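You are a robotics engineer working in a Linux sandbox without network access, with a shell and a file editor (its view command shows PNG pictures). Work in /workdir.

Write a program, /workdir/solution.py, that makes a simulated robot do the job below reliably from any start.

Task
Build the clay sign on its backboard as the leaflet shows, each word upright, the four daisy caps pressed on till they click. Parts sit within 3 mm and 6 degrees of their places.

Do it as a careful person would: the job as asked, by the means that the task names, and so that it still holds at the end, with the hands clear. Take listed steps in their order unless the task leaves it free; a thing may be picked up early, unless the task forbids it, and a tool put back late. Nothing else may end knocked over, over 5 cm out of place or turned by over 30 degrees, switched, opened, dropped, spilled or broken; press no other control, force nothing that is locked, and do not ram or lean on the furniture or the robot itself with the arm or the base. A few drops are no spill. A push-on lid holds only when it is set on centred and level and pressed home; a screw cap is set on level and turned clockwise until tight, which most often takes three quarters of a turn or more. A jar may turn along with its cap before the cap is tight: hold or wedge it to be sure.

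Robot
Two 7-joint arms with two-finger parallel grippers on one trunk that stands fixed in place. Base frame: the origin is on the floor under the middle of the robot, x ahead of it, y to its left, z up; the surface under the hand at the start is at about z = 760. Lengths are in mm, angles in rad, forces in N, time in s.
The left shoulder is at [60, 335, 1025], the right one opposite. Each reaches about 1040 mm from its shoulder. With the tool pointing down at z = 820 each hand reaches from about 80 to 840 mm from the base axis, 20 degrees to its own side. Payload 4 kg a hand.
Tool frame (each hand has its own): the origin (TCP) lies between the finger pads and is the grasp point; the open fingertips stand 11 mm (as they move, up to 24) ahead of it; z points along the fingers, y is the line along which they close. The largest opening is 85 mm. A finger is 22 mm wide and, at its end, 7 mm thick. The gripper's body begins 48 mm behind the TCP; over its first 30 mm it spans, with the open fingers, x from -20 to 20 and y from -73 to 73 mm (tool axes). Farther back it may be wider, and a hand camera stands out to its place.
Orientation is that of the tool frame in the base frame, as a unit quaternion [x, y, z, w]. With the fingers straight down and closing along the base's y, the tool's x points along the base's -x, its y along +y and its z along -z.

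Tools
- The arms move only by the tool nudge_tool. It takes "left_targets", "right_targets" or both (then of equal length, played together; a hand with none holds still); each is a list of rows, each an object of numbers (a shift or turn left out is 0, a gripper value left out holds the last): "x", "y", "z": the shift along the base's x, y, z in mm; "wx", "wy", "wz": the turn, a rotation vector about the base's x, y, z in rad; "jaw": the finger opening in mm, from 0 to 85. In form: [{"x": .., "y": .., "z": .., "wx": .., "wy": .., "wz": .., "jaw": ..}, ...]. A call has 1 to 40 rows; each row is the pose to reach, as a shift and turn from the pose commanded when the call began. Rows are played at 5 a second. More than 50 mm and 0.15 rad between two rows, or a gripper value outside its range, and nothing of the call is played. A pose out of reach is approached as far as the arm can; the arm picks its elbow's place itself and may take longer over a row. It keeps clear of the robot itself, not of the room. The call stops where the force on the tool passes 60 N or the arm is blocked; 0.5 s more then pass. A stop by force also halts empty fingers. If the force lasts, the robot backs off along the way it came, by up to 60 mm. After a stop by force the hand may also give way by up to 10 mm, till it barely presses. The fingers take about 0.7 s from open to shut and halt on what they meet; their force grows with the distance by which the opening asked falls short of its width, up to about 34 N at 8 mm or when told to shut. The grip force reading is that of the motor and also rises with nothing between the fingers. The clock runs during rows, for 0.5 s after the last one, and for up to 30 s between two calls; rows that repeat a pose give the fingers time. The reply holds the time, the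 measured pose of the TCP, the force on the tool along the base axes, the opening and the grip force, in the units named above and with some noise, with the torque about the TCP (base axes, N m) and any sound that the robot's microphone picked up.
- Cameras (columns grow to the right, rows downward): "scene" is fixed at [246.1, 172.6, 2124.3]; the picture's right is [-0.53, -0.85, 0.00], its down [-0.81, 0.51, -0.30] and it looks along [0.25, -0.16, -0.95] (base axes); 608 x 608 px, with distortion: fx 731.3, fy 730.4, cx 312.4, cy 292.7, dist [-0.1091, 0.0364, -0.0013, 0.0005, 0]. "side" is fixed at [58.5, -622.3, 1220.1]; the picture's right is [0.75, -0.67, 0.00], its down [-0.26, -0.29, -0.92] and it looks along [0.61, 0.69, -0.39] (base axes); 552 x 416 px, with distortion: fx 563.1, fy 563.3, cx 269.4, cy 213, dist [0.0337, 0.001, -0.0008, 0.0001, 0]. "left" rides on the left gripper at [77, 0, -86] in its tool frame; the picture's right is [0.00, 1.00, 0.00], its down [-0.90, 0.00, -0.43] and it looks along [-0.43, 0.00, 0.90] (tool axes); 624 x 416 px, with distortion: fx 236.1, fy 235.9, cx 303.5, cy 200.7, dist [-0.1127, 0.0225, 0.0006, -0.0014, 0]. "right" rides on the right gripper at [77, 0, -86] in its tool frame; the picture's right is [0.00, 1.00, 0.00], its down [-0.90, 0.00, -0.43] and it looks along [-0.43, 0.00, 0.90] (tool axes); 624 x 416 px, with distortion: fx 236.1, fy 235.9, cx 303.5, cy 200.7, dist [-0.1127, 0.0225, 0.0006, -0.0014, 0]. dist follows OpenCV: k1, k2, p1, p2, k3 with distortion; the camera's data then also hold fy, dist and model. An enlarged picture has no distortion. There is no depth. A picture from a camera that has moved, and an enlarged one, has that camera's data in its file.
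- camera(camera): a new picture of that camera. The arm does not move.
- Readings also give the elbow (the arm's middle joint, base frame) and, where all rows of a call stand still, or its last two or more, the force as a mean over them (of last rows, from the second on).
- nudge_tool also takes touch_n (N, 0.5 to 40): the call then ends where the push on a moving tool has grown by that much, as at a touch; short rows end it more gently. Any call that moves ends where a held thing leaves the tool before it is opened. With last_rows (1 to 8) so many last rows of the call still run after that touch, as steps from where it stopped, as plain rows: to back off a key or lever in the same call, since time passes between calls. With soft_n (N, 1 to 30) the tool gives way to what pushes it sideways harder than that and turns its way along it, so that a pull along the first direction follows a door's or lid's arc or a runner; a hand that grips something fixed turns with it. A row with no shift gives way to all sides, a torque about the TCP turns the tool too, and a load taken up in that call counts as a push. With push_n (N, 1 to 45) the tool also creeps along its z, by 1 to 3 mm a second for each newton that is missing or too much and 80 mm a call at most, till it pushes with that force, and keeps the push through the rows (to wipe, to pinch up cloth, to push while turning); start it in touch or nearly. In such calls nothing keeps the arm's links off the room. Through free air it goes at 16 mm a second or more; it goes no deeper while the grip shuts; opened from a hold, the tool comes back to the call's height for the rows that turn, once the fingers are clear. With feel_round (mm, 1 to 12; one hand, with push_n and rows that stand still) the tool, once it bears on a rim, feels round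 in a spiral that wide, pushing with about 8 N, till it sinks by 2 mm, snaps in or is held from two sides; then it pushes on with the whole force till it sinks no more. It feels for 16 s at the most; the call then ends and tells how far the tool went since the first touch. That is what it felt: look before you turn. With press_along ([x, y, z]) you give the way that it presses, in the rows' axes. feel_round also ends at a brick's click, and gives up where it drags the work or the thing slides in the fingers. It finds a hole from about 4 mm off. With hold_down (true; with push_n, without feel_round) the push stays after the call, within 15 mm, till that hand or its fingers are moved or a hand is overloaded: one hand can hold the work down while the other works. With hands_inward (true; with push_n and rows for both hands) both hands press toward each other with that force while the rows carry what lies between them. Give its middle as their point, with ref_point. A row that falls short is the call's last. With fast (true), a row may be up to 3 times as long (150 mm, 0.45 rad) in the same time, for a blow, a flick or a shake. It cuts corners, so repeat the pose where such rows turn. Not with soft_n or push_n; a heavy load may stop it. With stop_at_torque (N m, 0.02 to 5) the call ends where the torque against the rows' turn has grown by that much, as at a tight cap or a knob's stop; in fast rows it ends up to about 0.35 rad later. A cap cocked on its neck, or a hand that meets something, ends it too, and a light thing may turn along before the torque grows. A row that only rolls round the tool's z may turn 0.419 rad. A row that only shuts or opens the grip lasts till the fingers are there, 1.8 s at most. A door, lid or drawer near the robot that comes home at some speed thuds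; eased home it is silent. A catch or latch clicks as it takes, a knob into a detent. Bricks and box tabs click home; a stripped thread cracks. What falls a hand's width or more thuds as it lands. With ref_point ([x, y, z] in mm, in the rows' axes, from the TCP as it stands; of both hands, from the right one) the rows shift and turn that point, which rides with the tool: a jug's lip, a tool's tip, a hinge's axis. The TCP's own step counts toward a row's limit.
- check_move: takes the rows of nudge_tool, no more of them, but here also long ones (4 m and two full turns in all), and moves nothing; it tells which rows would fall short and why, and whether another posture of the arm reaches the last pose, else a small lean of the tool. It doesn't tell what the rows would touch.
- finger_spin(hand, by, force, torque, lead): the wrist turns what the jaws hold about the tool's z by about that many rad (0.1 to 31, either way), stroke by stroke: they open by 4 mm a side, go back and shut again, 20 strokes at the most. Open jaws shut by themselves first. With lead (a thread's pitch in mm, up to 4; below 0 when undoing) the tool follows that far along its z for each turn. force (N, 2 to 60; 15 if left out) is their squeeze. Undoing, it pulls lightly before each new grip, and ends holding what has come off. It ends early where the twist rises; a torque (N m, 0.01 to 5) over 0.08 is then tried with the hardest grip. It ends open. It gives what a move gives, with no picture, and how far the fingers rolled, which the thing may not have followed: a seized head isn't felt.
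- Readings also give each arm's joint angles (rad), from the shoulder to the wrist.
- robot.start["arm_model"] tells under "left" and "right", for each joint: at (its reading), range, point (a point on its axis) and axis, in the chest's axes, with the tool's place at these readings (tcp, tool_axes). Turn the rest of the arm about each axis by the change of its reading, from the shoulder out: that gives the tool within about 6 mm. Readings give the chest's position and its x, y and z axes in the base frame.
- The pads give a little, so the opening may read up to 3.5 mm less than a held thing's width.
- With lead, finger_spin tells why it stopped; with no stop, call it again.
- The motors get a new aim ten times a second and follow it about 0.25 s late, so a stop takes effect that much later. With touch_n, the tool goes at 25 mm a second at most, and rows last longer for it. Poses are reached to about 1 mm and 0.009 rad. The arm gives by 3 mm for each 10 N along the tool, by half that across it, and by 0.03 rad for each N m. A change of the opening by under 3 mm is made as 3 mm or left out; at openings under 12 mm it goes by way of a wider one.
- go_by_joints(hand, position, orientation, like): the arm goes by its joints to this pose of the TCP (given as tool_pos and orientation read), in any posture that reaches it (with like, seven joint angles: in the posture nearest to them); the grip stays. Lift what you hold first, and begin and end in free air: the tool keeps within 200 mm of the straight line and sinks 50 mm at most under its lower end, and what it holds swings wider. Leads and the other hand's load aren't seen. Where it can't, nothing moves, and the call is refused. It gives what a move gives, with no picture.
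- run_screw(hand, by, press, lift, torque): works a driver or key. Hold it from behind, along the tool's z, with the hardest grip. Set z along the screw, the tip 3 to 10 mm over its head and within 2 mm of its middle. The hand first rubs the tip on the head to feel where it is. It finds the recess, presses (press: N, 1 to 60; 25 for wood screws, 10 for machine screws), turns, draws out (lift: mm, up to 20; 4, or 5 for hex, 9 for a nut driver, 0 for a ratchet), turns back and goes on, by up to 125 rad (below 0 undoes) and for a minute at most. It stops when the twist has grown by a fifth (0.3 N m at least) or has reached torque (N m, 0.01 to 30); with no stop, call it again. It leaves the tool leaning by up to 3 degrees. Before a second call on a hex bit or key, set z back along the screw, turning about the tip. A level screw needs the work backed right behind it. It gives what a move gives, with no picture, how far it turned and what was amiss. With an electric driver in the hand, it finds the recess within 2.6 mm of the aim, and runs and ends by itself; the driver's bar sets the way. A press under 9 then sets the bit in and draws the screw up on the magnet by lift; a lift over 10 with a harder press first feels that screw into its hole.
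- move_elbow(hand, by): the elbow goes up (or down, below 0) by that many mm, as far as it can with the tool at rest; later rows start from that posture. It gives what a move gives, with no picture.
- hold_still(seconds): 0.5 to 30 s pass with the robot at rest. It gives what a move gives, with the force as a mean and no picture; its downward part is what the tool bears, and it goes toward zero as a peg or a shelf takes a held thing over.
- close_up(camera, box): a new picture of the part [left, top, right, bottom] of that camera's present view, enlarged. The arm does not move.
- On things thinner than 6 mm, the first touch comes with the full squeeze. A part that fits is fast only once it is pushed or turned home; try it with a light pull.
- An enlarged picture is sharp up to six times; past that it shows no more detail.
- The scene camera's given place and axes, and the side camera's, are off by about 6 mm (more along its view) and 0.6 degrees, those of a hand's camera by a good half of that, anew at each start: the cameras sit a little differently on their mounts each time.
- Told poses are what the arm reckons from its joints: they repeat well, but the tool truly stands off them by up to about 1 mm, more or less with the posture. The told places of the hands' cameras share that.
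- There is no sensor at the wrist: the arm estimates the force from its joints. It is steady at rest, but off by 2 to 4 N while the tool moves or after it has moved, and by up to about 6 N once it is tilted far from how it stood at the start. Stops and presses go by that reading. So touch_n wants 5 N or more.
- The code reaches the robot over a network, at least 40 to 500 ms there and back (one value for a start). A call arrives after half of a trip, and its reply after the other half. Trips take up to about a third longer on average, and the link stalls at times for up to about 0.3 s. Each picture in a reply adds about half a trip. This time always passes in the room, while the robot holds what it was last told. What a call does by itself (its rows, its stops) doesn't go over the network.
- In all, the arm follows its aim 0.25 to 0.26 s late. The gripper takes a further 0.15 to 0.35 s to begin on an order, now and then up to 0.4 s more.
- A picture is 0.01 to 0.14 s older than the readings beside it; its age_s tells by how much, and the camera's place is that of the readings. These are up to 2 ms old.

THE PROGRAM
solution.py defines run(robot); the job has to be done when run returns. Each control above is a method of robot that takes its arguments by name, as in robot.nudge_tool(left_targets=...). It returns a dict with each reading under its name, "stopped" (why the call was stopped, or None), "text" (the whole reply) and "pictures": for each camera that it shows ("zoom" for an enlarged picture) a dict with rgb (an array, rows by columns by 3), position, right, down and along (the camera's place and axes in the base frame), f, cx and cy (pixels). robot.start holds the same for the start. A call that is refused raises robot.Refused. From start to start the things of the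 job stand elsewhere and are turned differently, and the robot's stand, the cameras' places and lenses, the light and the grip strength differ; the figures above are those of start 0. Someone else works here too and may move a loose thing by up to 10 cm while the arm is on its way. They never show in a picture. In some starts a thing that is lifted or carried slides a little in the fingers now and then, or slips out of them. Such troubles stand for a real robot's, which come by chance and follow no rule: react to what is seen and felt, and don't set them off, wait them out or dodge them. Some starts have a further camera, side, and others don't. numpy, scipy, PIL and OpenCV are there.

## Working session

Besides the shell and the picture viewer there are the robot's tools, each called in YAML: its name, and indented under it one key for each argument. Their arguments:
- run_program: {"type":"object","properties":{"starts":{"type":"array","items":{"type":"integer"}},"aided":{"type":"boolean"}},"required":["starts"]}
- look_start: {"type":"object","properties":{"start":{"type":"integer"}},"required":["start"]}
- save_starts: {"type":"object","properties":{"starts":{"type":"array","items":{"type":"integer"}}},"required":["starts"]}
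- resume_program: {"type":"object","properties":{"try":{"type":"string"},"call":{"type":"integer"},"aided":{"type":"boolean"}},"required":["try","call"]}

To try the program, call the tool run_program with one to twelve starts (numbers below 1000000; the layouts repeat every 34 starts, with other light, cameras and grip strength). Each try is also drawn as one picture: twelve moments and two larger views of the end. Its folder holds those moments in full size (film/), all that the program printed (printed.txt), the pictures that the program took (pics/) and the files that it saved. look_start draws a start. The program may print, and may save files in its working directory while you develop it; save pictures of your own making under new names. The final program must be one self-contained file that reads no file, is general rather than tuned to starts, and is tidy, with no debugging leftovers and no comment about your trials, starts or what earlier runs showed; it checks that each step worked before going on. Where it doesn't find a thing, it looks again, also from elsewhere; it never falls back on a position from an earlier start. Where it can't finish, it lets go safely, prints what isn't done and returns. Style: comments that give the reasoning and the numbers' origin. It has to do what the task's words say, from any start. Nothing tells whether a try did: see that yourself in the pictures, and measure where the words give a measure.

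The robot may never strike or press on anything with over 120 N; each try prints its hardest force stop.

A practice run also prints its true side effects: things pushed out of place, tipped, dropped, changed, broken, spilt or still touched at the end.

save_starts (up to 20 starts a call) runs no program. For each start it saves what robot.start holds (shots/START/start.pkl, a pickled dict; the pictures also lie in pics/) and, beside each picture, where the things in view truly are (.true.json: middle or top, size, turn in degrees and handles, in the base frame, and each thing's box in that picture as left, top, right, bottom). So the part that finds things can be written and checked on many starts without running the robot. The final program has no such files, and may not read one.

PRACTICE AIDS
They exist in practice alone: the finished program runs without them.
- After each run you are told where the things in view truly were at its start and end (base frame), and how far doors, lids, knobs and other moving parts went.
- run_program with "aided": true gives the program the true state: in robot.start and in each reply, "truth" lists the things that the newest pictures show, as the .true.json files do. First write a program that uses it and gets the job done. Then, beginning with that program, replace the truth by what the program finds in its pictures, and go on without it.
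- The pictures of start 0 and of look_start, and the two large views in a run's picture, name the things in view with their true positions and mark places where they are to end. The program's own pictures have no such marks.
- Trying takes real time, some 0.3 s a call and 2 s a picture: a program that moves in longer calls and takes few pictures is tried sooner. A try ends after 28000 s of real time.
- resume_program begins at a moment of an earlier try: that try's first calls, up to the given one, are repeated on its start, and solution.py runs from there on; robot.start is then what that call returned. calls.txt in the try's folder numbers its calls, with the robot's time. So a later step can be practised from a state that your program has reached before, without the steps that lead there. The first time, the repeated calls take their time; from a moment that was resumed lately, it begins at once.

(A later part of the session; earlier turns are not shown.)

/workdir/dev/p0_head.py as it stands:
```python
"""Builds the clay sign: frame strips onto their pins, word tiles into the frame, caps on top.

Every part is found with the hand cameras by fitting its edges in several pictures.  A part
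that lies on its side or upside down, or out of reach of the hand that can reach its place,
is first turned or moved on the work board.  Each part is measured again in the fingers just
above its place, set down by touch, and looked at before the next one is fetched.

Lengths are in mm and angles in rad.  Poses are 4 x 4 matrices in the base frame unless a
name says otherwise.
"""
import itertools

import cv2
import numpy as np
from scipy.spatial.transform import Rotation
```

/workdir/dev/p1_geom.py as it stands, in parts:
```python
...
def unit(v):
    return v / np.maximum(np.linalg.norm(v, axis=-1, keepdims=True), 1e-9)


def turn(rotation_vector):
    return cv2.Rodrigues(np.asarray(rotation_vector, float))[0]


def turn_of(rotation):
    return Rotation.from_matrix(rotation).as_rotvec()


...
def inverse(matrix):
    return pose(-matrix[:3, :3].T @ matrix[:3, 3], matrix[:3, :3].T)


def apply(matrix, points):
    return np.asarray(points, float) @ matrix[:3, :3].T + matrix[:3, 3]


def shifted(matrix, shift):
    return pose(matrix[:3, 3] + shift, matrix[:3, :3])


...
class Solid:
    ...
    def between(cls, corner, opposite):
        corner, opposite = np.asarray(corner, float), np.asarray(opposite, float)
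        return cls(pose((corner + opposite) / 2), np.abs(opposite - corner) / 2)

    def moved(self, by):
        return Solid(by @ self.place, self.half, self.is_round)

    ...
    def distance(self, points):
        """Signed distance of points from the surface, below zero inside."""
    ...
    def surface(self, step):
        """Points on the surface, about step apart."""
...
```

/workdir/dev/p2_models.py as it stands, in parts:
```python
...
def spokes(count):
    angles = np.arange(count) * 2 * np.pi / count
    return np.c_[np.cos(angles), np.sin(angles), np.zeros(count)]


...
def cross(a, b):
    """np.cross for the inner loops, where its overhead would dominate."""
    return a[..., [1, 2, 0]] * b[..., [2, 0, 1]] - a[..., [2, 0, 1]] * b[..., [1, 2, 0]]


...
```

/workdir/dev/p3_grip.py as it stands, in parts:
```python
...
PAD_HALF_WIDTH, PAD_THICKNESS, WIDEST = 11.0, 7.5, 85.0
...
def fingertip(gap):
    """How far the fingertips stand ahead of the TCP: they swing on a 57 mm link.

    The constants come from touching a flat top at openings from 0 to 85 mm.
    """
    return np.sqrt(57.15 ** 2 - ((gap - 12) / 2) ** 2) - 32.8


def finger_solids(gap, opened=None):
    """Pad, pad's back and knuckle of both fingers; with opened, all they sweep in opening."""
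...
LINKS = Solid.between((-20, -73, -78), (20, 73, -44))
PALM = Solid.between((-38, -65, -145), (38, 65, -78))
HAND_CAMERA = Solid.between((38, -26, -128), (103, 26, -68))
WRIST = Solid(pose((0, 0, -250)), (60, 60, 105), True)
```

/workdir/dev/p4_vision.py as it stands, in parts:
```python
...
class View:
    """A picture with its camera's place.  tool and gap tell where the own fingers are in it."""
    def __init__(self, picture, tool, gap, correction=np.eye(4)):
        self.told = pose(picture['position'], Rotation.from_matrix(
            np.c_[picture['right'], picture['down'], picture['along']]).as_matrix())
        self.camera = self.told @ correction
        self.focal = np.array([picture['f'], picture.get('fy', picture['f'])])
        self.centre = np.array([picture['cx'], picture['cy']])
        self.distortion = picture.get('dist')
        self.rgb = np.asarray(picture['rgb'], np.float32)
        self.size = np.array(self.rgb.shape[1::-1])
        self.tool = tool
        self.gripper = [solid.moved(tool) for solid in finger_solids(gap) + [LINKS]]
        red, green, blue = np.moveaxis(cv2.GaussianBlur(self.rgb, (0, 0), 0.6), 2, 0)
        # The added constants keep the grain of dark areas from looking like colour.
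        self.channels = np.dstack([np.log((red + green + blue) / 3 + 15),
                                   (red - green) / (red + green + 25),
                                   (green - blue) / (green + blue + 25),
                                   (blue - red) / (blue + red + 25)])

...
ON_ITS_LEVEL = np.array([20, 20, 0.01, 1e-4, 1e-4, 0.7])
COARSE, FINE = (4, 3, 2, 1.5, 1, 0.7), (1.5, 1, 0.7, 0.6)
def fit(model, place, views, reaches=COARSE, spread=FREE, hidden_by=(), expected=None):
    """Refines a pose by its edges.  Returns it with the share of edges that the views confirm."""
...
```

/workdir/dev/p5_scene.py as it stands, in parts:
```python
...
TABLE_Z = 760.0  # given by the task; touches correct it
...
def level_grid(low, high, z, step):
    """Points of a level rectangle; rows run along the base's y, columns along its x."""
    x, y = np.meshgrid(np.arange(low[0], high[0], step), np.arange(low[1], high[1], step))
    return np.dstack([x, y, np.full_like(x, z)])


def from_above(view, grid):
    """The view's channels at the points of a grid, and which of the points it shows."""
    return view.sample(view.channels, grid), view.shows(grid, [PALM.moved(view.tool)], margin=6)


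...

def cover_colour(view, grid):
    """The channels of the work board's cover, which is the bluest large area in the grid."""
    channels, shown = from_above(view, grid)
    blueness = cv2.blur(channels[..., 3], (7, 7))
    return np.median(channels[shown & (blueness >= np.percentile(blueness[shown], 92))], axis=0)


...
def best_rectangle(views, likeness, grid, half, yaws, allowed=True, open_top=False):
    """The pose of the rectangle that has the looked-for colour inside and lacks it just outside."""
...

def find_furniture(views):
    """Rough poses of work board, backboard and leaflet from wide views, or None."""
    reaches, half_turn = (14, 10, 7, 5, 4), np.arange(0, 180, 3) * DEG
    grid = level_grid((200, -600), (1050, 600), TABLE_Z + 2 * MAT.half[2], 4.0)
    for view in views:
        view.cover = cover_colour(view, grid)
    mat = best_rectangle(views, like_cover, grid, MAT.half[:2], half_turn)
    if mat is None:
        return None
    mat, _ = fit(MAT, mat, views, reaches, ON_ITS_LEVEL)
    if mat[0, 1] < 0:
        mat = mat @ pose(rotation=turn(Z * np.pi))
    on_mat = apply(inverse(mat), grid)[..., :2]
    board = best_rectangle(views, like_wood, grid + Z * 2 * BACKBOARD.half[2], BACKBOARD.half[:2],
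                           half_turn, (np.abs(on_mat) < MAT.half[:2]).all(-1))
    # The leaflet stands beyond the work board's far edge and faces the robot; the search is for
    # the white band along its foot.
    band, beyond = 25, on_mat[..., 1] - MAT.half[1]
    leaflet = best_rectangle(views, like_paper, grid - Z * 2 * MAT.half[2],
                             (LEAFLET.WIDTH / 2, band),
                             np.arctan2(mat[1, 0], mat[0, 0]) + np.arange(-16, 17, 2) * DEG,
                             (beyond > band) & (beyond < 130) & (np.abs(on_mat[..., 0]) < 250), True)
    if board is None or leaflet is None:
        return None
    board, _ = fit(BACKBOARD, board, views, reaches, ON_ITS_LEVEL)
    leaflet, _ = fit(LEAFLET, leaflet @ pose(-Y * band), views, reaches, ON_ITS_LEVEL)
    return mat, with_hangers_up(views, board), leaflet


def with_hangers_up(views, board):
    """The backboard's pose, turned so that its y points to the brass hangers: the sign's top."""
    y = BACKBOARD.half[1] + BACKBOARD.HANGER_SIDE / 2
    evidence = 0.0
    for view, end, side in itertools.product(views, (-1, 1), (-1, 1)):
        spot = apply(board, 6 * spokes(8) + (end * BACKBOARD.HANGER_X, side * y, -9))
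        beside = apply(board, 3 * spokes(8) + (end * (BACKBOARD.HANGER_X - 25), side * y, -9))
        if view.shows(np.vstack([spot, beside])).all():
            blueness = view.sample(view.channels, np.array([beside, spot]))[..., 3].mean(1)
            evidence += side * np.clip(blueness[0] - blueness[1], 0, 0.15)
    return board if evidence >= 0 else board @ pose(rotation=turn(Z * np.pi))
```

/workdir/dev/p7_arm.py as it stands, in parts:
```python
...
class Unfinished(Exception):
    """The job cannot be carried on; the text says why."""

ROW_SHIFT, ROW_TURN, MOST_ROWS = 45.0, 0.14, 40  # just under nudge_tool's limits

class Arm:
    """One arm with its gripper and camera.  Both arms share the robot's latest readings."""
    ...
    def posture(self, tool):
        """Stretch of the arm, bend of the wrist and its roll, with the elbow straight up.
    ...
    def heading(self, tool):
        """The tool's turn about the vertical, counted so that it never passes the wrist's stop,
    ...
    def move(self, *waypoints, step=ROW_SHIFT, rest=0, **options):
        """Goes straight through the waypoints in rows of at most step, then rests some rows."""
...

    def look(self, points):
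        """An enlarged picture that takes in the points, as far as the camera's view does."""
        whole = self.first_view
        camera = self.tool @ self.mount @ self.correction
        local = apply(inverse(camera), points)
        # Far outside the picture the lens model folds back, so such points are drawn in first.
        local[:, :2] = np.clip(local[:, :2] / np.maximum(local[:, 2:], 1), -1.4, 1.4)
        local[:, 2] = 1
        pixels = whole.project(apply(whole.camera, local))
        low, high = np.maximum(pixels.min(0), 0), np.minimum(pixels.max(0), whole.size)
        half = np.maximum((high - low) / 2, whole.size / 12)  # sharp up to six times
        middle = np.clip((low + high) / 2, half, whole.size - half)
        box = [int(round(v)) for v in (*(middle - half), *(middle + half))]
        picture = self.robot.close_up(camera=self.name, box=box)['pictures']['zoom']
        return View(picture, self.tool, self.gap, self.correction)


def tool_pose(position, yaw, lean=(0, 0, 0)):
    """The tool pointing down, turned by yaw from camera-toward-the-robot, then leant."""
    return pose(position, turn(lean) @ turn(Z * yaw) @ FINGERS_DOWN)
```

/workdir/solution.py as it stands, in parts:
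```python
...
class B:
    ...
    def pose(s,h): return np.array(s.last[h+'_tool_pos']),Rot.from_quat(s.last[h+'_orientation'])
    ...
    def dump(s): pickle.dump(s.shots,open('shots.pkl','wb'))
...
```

```bash
cd /workdir; python3 - <<'E'
s=open('dev/p5_scene.py').read()
a=s.index('def find_furniture'); b=s.index('def with_hangers_up')
s=s[:a]+'''WIDE = (14, 10, 7, 5, 4)  # search ranges that allow for cameras not yet calibrated


def find_boards(views):
    """Rough poses of the work board and the backboard from wide views, or None."""
    half_turn = np.arange(0, 180, 3) * DEG
    grid = level_grid((200, -600), (1050, 600), TABLE_Z + 2 * MAT.half[2], 4.0)
    for view in views:
        view.cover = cover_colour(view, grid, 92)
    mat = best_rectangle(views, like_cover, grid, MAT.half[:2], half_turn)
    if mat is None:
        return None
    mat, _ = fit(MAT, mat, views, WIDE, ON_ITS_LEVEL)
    if mat[0, 1] < 0:  # its y is to point away from the robot
        mat = mat @ pose(rotation=turn(Z * np.pi))
    on_mat = (np.abs(apply(inverse(mat), grid)[..., :2]) < MAT.half[:2]).all(-1)
    board = best_rectangle(views, like_wood, grid + Z * 2 * BACKBOARD.half[2], BACKBOARD.half[:2],
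                           half_turn, on_mat)
    if board is None:
        return None
    return mat, with_hangers_up(views, fit(BACKBOARD, board, views, WIDE, ON_ITS_LEVEL)[0])


def find_leaflet(views, mat):
    """The leaflet's pose, from the white band along its foot beyond the work board, or None."""
    middle, band = apply(mat, (0, MAT.half[1] + 60, -2 * MAT.half[2])), 20
    grid = level_grid(middle - 450, middle + 450, middle[2], 4.0)
    along, beyond = np.moveaxis(apply(inverse(mat), grid)[..., :2] - (0, MAT.half[1]), -1, 0)
    leaflet = best_rectangle(views, like_paper, grid, (LEAFLET.WIDTH / 2, band),
                             np.arctan2(mat[1, 0], mat[0, 0]) + np.arange(-16, 17, 2) * DEG,
                             (beyond > band) & (beyond < 130) & (np.abs(along) < 250), True)
    if leaflet is None:
        return None
    leaflet, score = fit(LEAFLET, leaflet @ pose(-Y * band), views, WIDE + COARSE, ON_ITS_LEVEL)
    return leaflet if score > 0.3 else None


'''+s[b:]
s=s.replace('''def cover_colour(view, grid):
    """The channels of the work board's cover, which is the bluest large area in the grid."""
    channels, shown = from_above(view, grid)
    blueness = cv2.blur(channels[..., 3], (7, 7))
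    return np.median(channels[shown & (blueness >= np.percentile(blueness[shown], 92))], axis=0)
''','''def cover_colour(view, grid, percentile):
    """The channels of the work board's cover: the grid's bluest area, past the percentile."""
    channels, shown = from_above(view, grid)
    if shown.sum() < 30:
        return None
    blueness = cv2.blur(channels[..., 3], (5, 5))
    bluest = shown & (blueness >= np.percentile(blueness[shown], percentile))
    return np.median(channels[bluest], axis=0)
''')
open('dev/p5_scene.py','w').write(s)
s=open('dev/p3_grip.py').read()
s+='''HAND_POINTS = np.vstack([solid.surface(18) for solid in (LINKS, PALM, HAND_CAMERA)]
                        + [WRIST.surface(40)])


@functools.lru_cache(maxsize=None)
def gripper_points(gap, opened=None):
    """Points on the gripper's outside, close enough near the tips that no pin slips between."""
    solids = finger_solids(gap, opened)
    pads = np.vstack([solid.surface(2.8) for solid in solids[:2]])
    return np.vstack([pads[pads[:, 2] > fingertip(gap) - 14], HAND_POINTS]
                     + [solid.surface(8) for solid in solids])


def clearance(points, solids, enough=15.0):
    """The least distance from the points to the solids, counted up to enough."""
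    least = enough
    low, high = points.min(0), points.max(0)
    for solid in solids:
        extent = np.abs(solid.place[:3, :3]) @ solid.half + least
        centre = solid.place[:3, 3]
        if (centre - extent < high).all() and (centre + extent > low).all():
            near = points[points[:, 2] < centre[2] + extent[2]]
            if len(near):
                least = min(least, solid.distance(near).min())
    return least

'''
open('dev/p3_grip.py','w').write(s)
s=open('dev/p0_head.py').read().replace('import itertools','import functools\nimport itertools');open('dev/p0_head.py','w').write(s)
s=open('dev/p4_vision.py').read().replace("        self.tool = tool\n","        self.tool = tool\n        self.cover = None  # the channels of the work board's cover in this picture\n");open('dev/p4_vision.py','w').write(s)
E
cat > dev/p8_bench.py <<'E'

# ---------------------------------------------------------------------------------------------
# The bench: what stands where, and how the hands get about and look at it
# ---------------------------------------------------------------------------------------------

class Bench:
    """The robot at its table, with what it knows of the things there."""

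    def __init__(self, robot):
        readings = {key: value for key, value in robot.start.items() if key != 'pictures'}
        self.arms = [Arm(robot, name, readings) for name in ('left', 'right')]
        self.mat = self.board = self.leaflet = None
        self.working = None

    def other(self, arm):
        return self.arms[arm is self.arms[0]]

    @property
    def table_z(self):
        return self.mat[2, 3] - 2 * MAT.half[2]

    @property
    def cruise_z(self):
        """Whatever travels stays above this: a cap standing loose on a tall pin, and a margin."""
        return self.board[2, 3] + BACKBOARD.TALL_PIN + CAP.BODY + CAP.RELIEF + 5

    # -- getting about

    def from_leaflet(self, points):
        """How far the points stay in front of the leaflet."""
        return LEAFLET.solid.moved(self.leaflet).distance(points).min()

    def travel(self, arm, goal, load=None, jaw=None, rest=1):
        """Goes to a pose in free air, bending the way round table, leaflet and the arm's reach.

        load: points of a held part in the tool frame.
        """
        self.take_over(arm)
        points = gripper_points(round(max(arm.gap, jaw or 0)))
        if load is not None:
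            points = np.vstack([points, load])
        start, (yaw_from, lean_from), (yaw_to, lean_to) = arm.aim, arm.heading(arm.aim), \
            arm.heading(goal)
        run = goal[:3, 3] - start[:3, 3]
        swing = abs(yaw_to - yaw_from) + np.linalg.norm(lean_to - lean_from)
        count = int(np.ceil(max(np.linalg.norm(run) / 42, swing / 0.13, 1)))
        away = self.leaflet[:3, :3] @ -Y
        room = min([12] + [self.from_leaflet(apply(end, points)) for end in (start, goal)])
        path = []
        for share in np.arange(count + 1) / count:
            tool = tool_pose(start[:3, 3] + run * share, yaw_from + (yaw_to - yaw_from) * share,
                             lean_from + (lean_to - lean_from) * share)
            tool[2, 3] += max(0, self.cruise_z - apply(tool, points)[:, 2].min())
            for _ in range(40 if 0 < share < 1 else 0):
                if (self.from_leaflet(apply(tool, points)) >= room - 0.1
                        and arm.posture(tool)[0] < arm.reach + 2):
                    break
                tool = shifted(tool, 5 * away)
            if share > 0 or tool[2, 3] > start[2, 3] + 1:
                path.append(tool)
        if path[-1][2, 3] > goal[2, 3] + 0.01:
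            path.append(goal)
        reply = arm.move(*path, jaw=jaw, rest=rest)
        if reply['stopped'] or np.linalg.norm(arm.tool[:3, 3] - goal[:3, 3]) > 6:
            raise Setback('the %s hand did not get through: %s' % (arm.name, reply['stopped']))

    def take_over(self, arm):
        """Only one hand works at a time; the other waits out at its own side."""
        if self.working is arm:
            return
        idle = self.working = self.other(arm)
        waiting = np.array([360, 440 * idle.side, self.table_z + 270])
        if np.linalg.norm(idle.aim[:3, 3] - waiting) > 60:
            yaw = np.clip(idle.side * idle.heading(idle.aim)[0], 60 * DEG, 240 * DEG) * idle.side
            self.travel(idle, tool_pose(waiting, yaw), rest=0)
        self.working = arm

    # -- looking

    def viewpoints(self, arm, point, offsets, rolls=None):
        """Tool poses of one orientation that have the point at each offset in the tool frame."""
        outward = unit((point - arm.shoulder) * (1, 1, 0))
        yaw_now = arm.heading(arm.aim)[0]
        yaws = yaw_now + np.arange(-180, 180, 15) * DEG
        if rolls is not None:
            yaws = np.arctan2(outward[1], outward[0]) + arm.side * np.asarray(rolls)
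        options = []
        for lean, yaw in itertools.product(np.arange(0, 45, 8) * DEG, yaws):
            rotation = tool_pose(point, yaw, lean * cross(outward, Z))[:3, :3]
            tools = [pose(point - rotation @ offset, rotation) for offset in offsets]
            cost = max(map(arm.strain, tools))
            if cost < np.inf:
                options.append((cost + 3 * lean + 0.4 * abs(arm.heading(tools[0])[0] - yaw_now),
                                tools))
        points = gripper_points(WIDEST)
        for _, tools in sorted(options, key=lambda option: option[0]):
            if min(self.from_leaflet(apply(tool, points)) for tool in tools) > 15:
                return tools
        return []

    def look(self, arm, points):
        view = arm.look(points)
        corners = apply(self.mat, [-MAT.half * (1, 1, 0), MAT.half * (1, 1, 0)])
        grid = level_grid(corners.min(0) + 8, corners.max(0) - 8, self.mat[2, 3], 3.0)
        view.cover = cover_colour(view, grid, 60)
        if view.cover is None:
            view.cover = arm.first_view.cover
        return view

    def look_at(self, arm, point, offsets, radius, rolls=None):
        """Pictures of a round patch of the bench, one for each offset of it in the tool frame."""
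        views = []
        for tool in self.viewpoints(arm, point, offsets, rolls):
            self.travel(arm, tool, jaw=WIDEST, rest=2)
            views.append(self.look(arm, point + radius * spokes(16)))
        return views

    # -- setting up

    def find_boards(self):
        views = [arm.first_view for arm in self.arms]
        # If the first pictures don't show the boards, the hands rise and draw apart for others.
        for rise, spread in ((0, 0), (60, 80), (40, -140)):
            if rise:
                for arm in self.arms:
                    arm.move(shifted(arm.aim, (0, spread * arm.side, rise)), rest=2)
                views = [arm.look_round() for arm in self.arms]
            boards = find_boards(views)
            if boards:
                self.mat, self.board = boards
                # Until it has been seen, the leaflet is taken to stand right behind the mat.
                self.leaflet = self.mat @ pose((0, MAT.half[1], -2 * MAT.half[2]))
                return
        raise Unfinished('the backboard was not found')

    def calibrate(self, arm):
        """Touches the backboard for its height, then calibrates the hand's camera on it."""
        pockets = apply(self.board, [(x * BACKBOARD.PITCH, 0, 0) for x in (-1, 1)])
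        spot = min(pockets, key=lambda pocket: np.linalg.norm(pocket - arm.shoulder))
        views = self.look_at(arm, spot, [(20, -70, 110), (20, 70, 110)], 130, (40 * DEG,))
        for roll in (130, 220):
            views += self.look_at(arm, spot, [(20, 0, 90)], 130, (roll * DEG,))
        if len(views) < 3:
            raise Unfinished('the backboard is out of the %s hand\'s reach' % arm.name)
        correction, board = calibrate(views, self.board)
        spot = apply(board, apply(inverse(self.board), spot))
        above = self.viewpoints(arm, spot, [(0, 0, fingertip(0) + 12)], (130 * DEG,))[0]
        self.travel(arm, above, jaw=0)
        if not arm.move(shifted(above, -24 * Z), step=1.5, touch_n=6)['stopped']:
            raise Unfinished('the backboard is not at the height where it was seen')
        board[2, 3] = apply(arm.tool, gripper_points(0))[:, 2].min()
        arm.correction, self.board = calibrate(views, board)
        self.mat[2, 3] = self.board[2, 3] - 2 * BACKBOARD.half[2]
        return views

E
python3 - <<'E'
s=open('/workdir/dev/p7_arm.py').read()
s=s.replace('''ROW_SHIFT, ROW_TURN''','''class Setback(Exception):
    """A step failed in a way that a fresh look and another try may mend."""


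ROW_SHIFT, ROW_TURN''',1)
s=s.replace('''    def look(self, points):''','''    def look_round(self):
        picture = self.robot.camera(camera=self.name)['pictures'][self.name]
        return View(picture, self.tool, self.gap, self.correction)

    def look(self, points):''')
open('/workdir/dev/p7_arm.py','w').write(s)
E
cat > dev/x_collect.py <<'E'

import pickle
def run(robot):
    np.set_printoptions(precision=2,suppress=True,linewidth=200)
    shots=[]; tag=['']; truth={}
    def keep(r):
        for t in r.get('truth') or []:
            if isinstance(t,dict): truth[(t['name'],tuple(t['centre']))]=t
    keep(robot.start)
    class Spy:
        def __getattr__(s,n): return getattr(robot,n)
        def close_up(s,**k):
            r=robot.close_up(**k); a=b.arms[k['camera']=='right']; keep(r)
            shots.append(dict(r['pictures']['zoom'],tag=tag[0],hand=a.name,tool=a.tool,gap=a.gap)); return r
    b=Bench(Spy())
    b.find_boards()
    for arm in b.arms:
        tag[0]='calib'; b.calibrate(arm)
        print(arm.name,'corr',arm.correction[:3,3],turn_of(arm.correction[:3,:3])/DEG,'board',b.board[:3,3],turn_of(b.board[:3,:3])/DEG,robot_time(b))
        tag[0]='survey'
        for y in (-110,90):
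            b.look_at(arm,apply(b.mat,(-165*arm.side,y,0)),[(10,0,215)],260,(0.0,10*DEG,20*DEG))
        done=0
        for t in sorted(truth.values(),key=lambda t:-t['tilt']):
            p=np.array(t['centre'])
            if t['name'][:4] not in('shor','dais','word','long') or (t['name'][:4] in('word','long'))!=(arm.side>0): continue
            if arm.side>0 and done>=2 or done>=4: break
            done+=1; tag[0]=(t['name'],tuple(t['centre']))
            v=b.look_at(arm,p,[(60,75,85),(60,-75,85),(-5,0,60)],55)
            if not v: print('no view',t)
    print('done',robot_time(b))
    pickle.dump(dict(shots=shots,truth=list(truth.values()),corr={a.name:a.correction for a in b.arms},board=b.board,mat=b.mat),open('shots.pkl','wb'))
def robot_time(b): return b.arms[0].readings['clock']
E
cat dev/p[0-9]*.py dev/x_collect.py > solution.py; python3 -c "import solution"
```

```text
(no output)
```

run_program:
  starts: [1,18]
  aided: true

```text
start 1: the program ran to its end; ended at 109 s after 66 calls; force stops 0; side effects: none; picture: runs/006_start1/film.png
truly, at the start (base frame, mm): long frame strip middle [743.0, 10.0, 773.0], turned -89.0 degrees; long frame strip middle [791.0, 5.0, 773.0], turned -91.0 degrees; short frame strip middle [664.0, -294.0, 771.0], turned -62.0 degrees; short frame strip middle [537.0, -235.0, 773.0], turned 132.0 degrees; short frame strip middle [501.0, -136.0, 764.0], turned 3.0 degrees; short frame strip middle [658.0, -161.0, 773.0], turned -21.0 degrees; word tile middle [729.0, 298.0, 777.0], turned -32.0 degrees; word tile middle [762.0, 200.0, 777.0], turned -95.0 degrees; word tile middle [531.0, 285.0, 777.0], turned 165.0 degrees; daisy cap middle [601.0, -216.0, 775.0], turned 66.0 degrees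; daisy cap middle [748.0, -278.0, 775.0], turned -85.0 degrees; daisy cap middle [844.0, -190.0, 769.0], turned 122.0 degrees; daisy cap middle [718.0, -224.0, 775.0], turned 127.0 degrees; sign backboard middle [639.0, 10.0, 783.0], turned -90.0 degrees; sign work board middle [670.0, 10.0, 764.0], turned -90.0 degrees
truly, at the end (base frame, mm): long frame strip middle [743.0, 10.0, 773.0], turned -89.0 degrees; long frame strip middle [791.0, 5.0, 773.0], turned -91.0 degrees; short frame strip middle [664.0, -294.0, 771.0], turned -62.0 degrees; short frame strip middle [537.0, -235.0, 773.0], turned 132.0 degrees; short frame strip middle [501.0, -136.0, 764.0], turned 3.0 degrees; short frame strip middle [658.0, -161.0, 773.0], turned -21.0 degrees; word tile middle [729.0, 298.0, 777.0], turned -32.0 degrees; word tile middle [762.0, 200.0, 777.0], turned -95.0 degrees; word tile middle [531.0, 285.0, 777.0], turned 165.0 degrees; daisy cap middle [601.0, -216.0, 775.0], turned 66.0 degrees; daisy cap middle [748.0, -278.0, 775.0], turned -85.0 degrees; daisy cap middle [844.0, -190.0, 769.0], turned 122.0 degrees; daisy cap middle [718.0, -224.0, 775.0], turned 127.0 degrees; sign backboard middle [639.0, 10.0, 783.0], turned -90.0 degrees; sign work board middle [670.0, 10.0, 764.0], turned -90.0 degrees; clay bead middle [595.0, -212.0, 459.0], turned -90.0 degrees
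left corr [ 1.29 -0.48  0.29] [-0.39  0.02  0.53] board [630.78  10.03 781.54] [  0.03   0.02 -90.01] 24.7
right corr [-3.08 -1.82  3.9 ] [-0.28  0.28 -0.28] board [630.2    9.28 780.79] [  0.    -0.   -89.89] 71.7
done 109.1

start 18: the program ran to its end; ended at 93 s after 66 calls; force stops 0; side effects: none; picture: runs/006_start18/film.png
truly, at the start (base frame, mm): long frame strip middle [593.0, -40.0, 773.0], turned -89.0 degrees; long frame strip middle [641.0, -45.0, 773.0], turned -91.0 degrees; short frame strip middle [373.0, -235.0, 773.0], turned -91.0 degrees; short frame strip middle [495.0, -327.0, 773.0], turned 46.0 degrees; short frame strip middle [402.0, -77.0, 773.0], turned 173.0 degrees; short frame strip middle [425.0, -343.0, 772.0], turned -1.0 degrees; word tile middle [415.0, 172.0, 777.0], turned -21.0 degrees; word tile middle [625.0, 130.0, 777.0], turned 23.0 degrees; word tile middle [363.0, 23.0, 774.0], turned 90.0 degrees; daisy cap middle [667.0, -354.0, 769.0], turned -1.0 degrees; daisy cap middle [356.0, -180.0, 766.0], turned 44.0 degrees; daisy cap middle [644.0, -260.0, 775.0], turned 52.0 degrees; daisy cap middle [541.0, -253.0, 775.0], turned -4.0 degrees; sign backboard middle [489.0, -40.0, 783.0], turned -90.0 degrees; sign work board middle [520.0, -40.0, 764.0], turned -90.0 degrees; clay sign leaflet middle [823.0, 50.0, 893.0], turned -89.0 degrees
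truly, at the end (base frame, mm): long frame strip middle [593.0, -40.0, 773.0], turned -89.0 degrees; long frame strip middle [641.0, -45.0, 773.0], turned -91.0 degrees; short frame strip middle [372.0, -235.0, 773.0], turned -91.0 degrees; short frame strip middle [495.0, -327.0, 773.0], turned 46.0 degrees; short frame strip middle [402.0, -77.0, 773.0], turned 173.0 degrees; short frame strip middle [425.0, -343.0, 772.0], turned -1.0 degrees; word tile middle [415.0, 172.0, 777.0], turned -21.0 degrees; word tile middle [625.0, 130.0, 777.0], turned 23.0 degrees; word tile middle [363.0, 23.0, 774.0], turned 90.0 degrees; daisy cap middle [667.0, -354.0, 769.0], turned -1.0 degrees; daisy cap middle [356.0, -180.0, 766.0], turned 44.0 degrees; daisy cap middle [644.0, -260.0, 775.0], turned 52.0 degrees; daisy cap middle [541.0, -253.0, 775.0], turned -4.0 degrees; sign backboard middle [489.0, -40.0, 783.0], turned -90.0 degrees; sign work board middle [520.0, -40.0, 764.0], turned -90.0 degrees; clay bead middle [445.0, -262.0, 459.0], turned -90.0 degrees
left corr [2.07 2.13 5.69] [-0.41  0.21  0.03] board [479.23 -39.78 780.42] [  0.03   0.04 -90.05] 21.5
right corr [-1.04  0.92 -5.6 ] [-0.23  0.04 -0.33] board [479.26 -41.06 780.51] [ -0.02   0.01 -90.  ] 63.3
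done 92.7
```

```bash
cd /workdir && ls -la . dev runs; wc -l dev/*.py; nproc; free -g
```

```text
.:
total 84
drwxr-xr-x  7 agent agent  4096 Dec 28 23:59 .
drwxr-xr-x 22 root  root   4096 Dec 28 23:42 ..
drwxr-xr-x  2 agent agent  4096 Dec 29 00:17 dev
drwxr-xr-x  2 agent agent  4096 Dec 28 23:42 pics
drwxr-xr-x  7 agent agent  4096 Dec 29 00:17 runs
drwxr-xr-x 38 agent agent  4096 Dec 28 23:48 shots
-rw-r--r--  1 agent agent 49833 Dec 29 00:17 solution.py
drwxr-xr-x  3 agent agent  4096 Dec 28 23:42 start0

dev:
total 80
drwxr-xr-x 2 agent agent  4096 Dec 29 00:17 .
drwxr-xr-x 7 agent agent  4096 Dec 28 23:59 ..
-rw-r--r-- 1 agent agent  1477 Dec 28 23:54 exp_base.py
-rw-r--r-- 1 agent agent  1017 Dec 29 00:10 lib.py
-rw-r--r-- 1 agent agent   831 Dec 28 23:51 mont.py
-rw-r--r-- 1 agent agent   682 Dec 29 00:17 p0_head.py
-rw-r--r-- 1 agent agent  3742 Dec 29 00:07 p1_geom.py
-rw-r--r-- 1 agent agent 12103 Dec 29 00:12 p2_models.py
-rw-r--r-- 1 agent agent  2457 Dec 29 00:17 p3_grip.py
-rw-r--r-- 1 agent agent  7938 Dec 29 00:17 p4_vision.py
-rw-r--r-- 1 agent agent  6046 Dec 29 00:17 p5_scene.py
-rw-r--r-- 1 agent agent  7603 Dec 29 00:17 p7_arm.py
-rw-r--r-- 1 agent agent  7590 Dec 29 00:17 p8_bench.py
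-rw-r--r-- 1 agent agent  1672 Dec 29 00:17 x_collect.py

runs:
total 28
drwxr-xr-x 7 agent agent 4096 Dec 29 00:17 .
drwxr-xr-x 7 agent agent 4096 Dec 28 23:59 ..
drwxr-xr-x 4 agent agent 4096 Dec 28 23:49 003_start0
drwxr-xr-x 4 agent agent 4096 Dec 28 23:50 004_start0
drwxr-xr-x 4 agent agent 4096 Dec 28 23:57 005_start0
drwxr-xr-x 4 agent agent 4096 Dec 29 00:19 006_start1
drwxr-xr-x 4 agent agent 4096 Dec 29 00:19 006_start18
   24 dev/exp_base.py
   16 dev/lib.py
   14 dev/mont.py
   17 dev/p0_head.py
  109 dev/p1_geom.py
  258 dev/p2_models.py
   57 dev/p3_grip.py
  152 dev/p4_vision.py
  130 dev/p5_scene.py
  159 dev/p7_arm.py
  155 dev/p8_bench.py
   33 dev/x_collect.py
 1124 total
2
               total        used        free      shared  buff/cache   available
Mem:               3           0           3           0           0           3
Swap:              0           0           0
```

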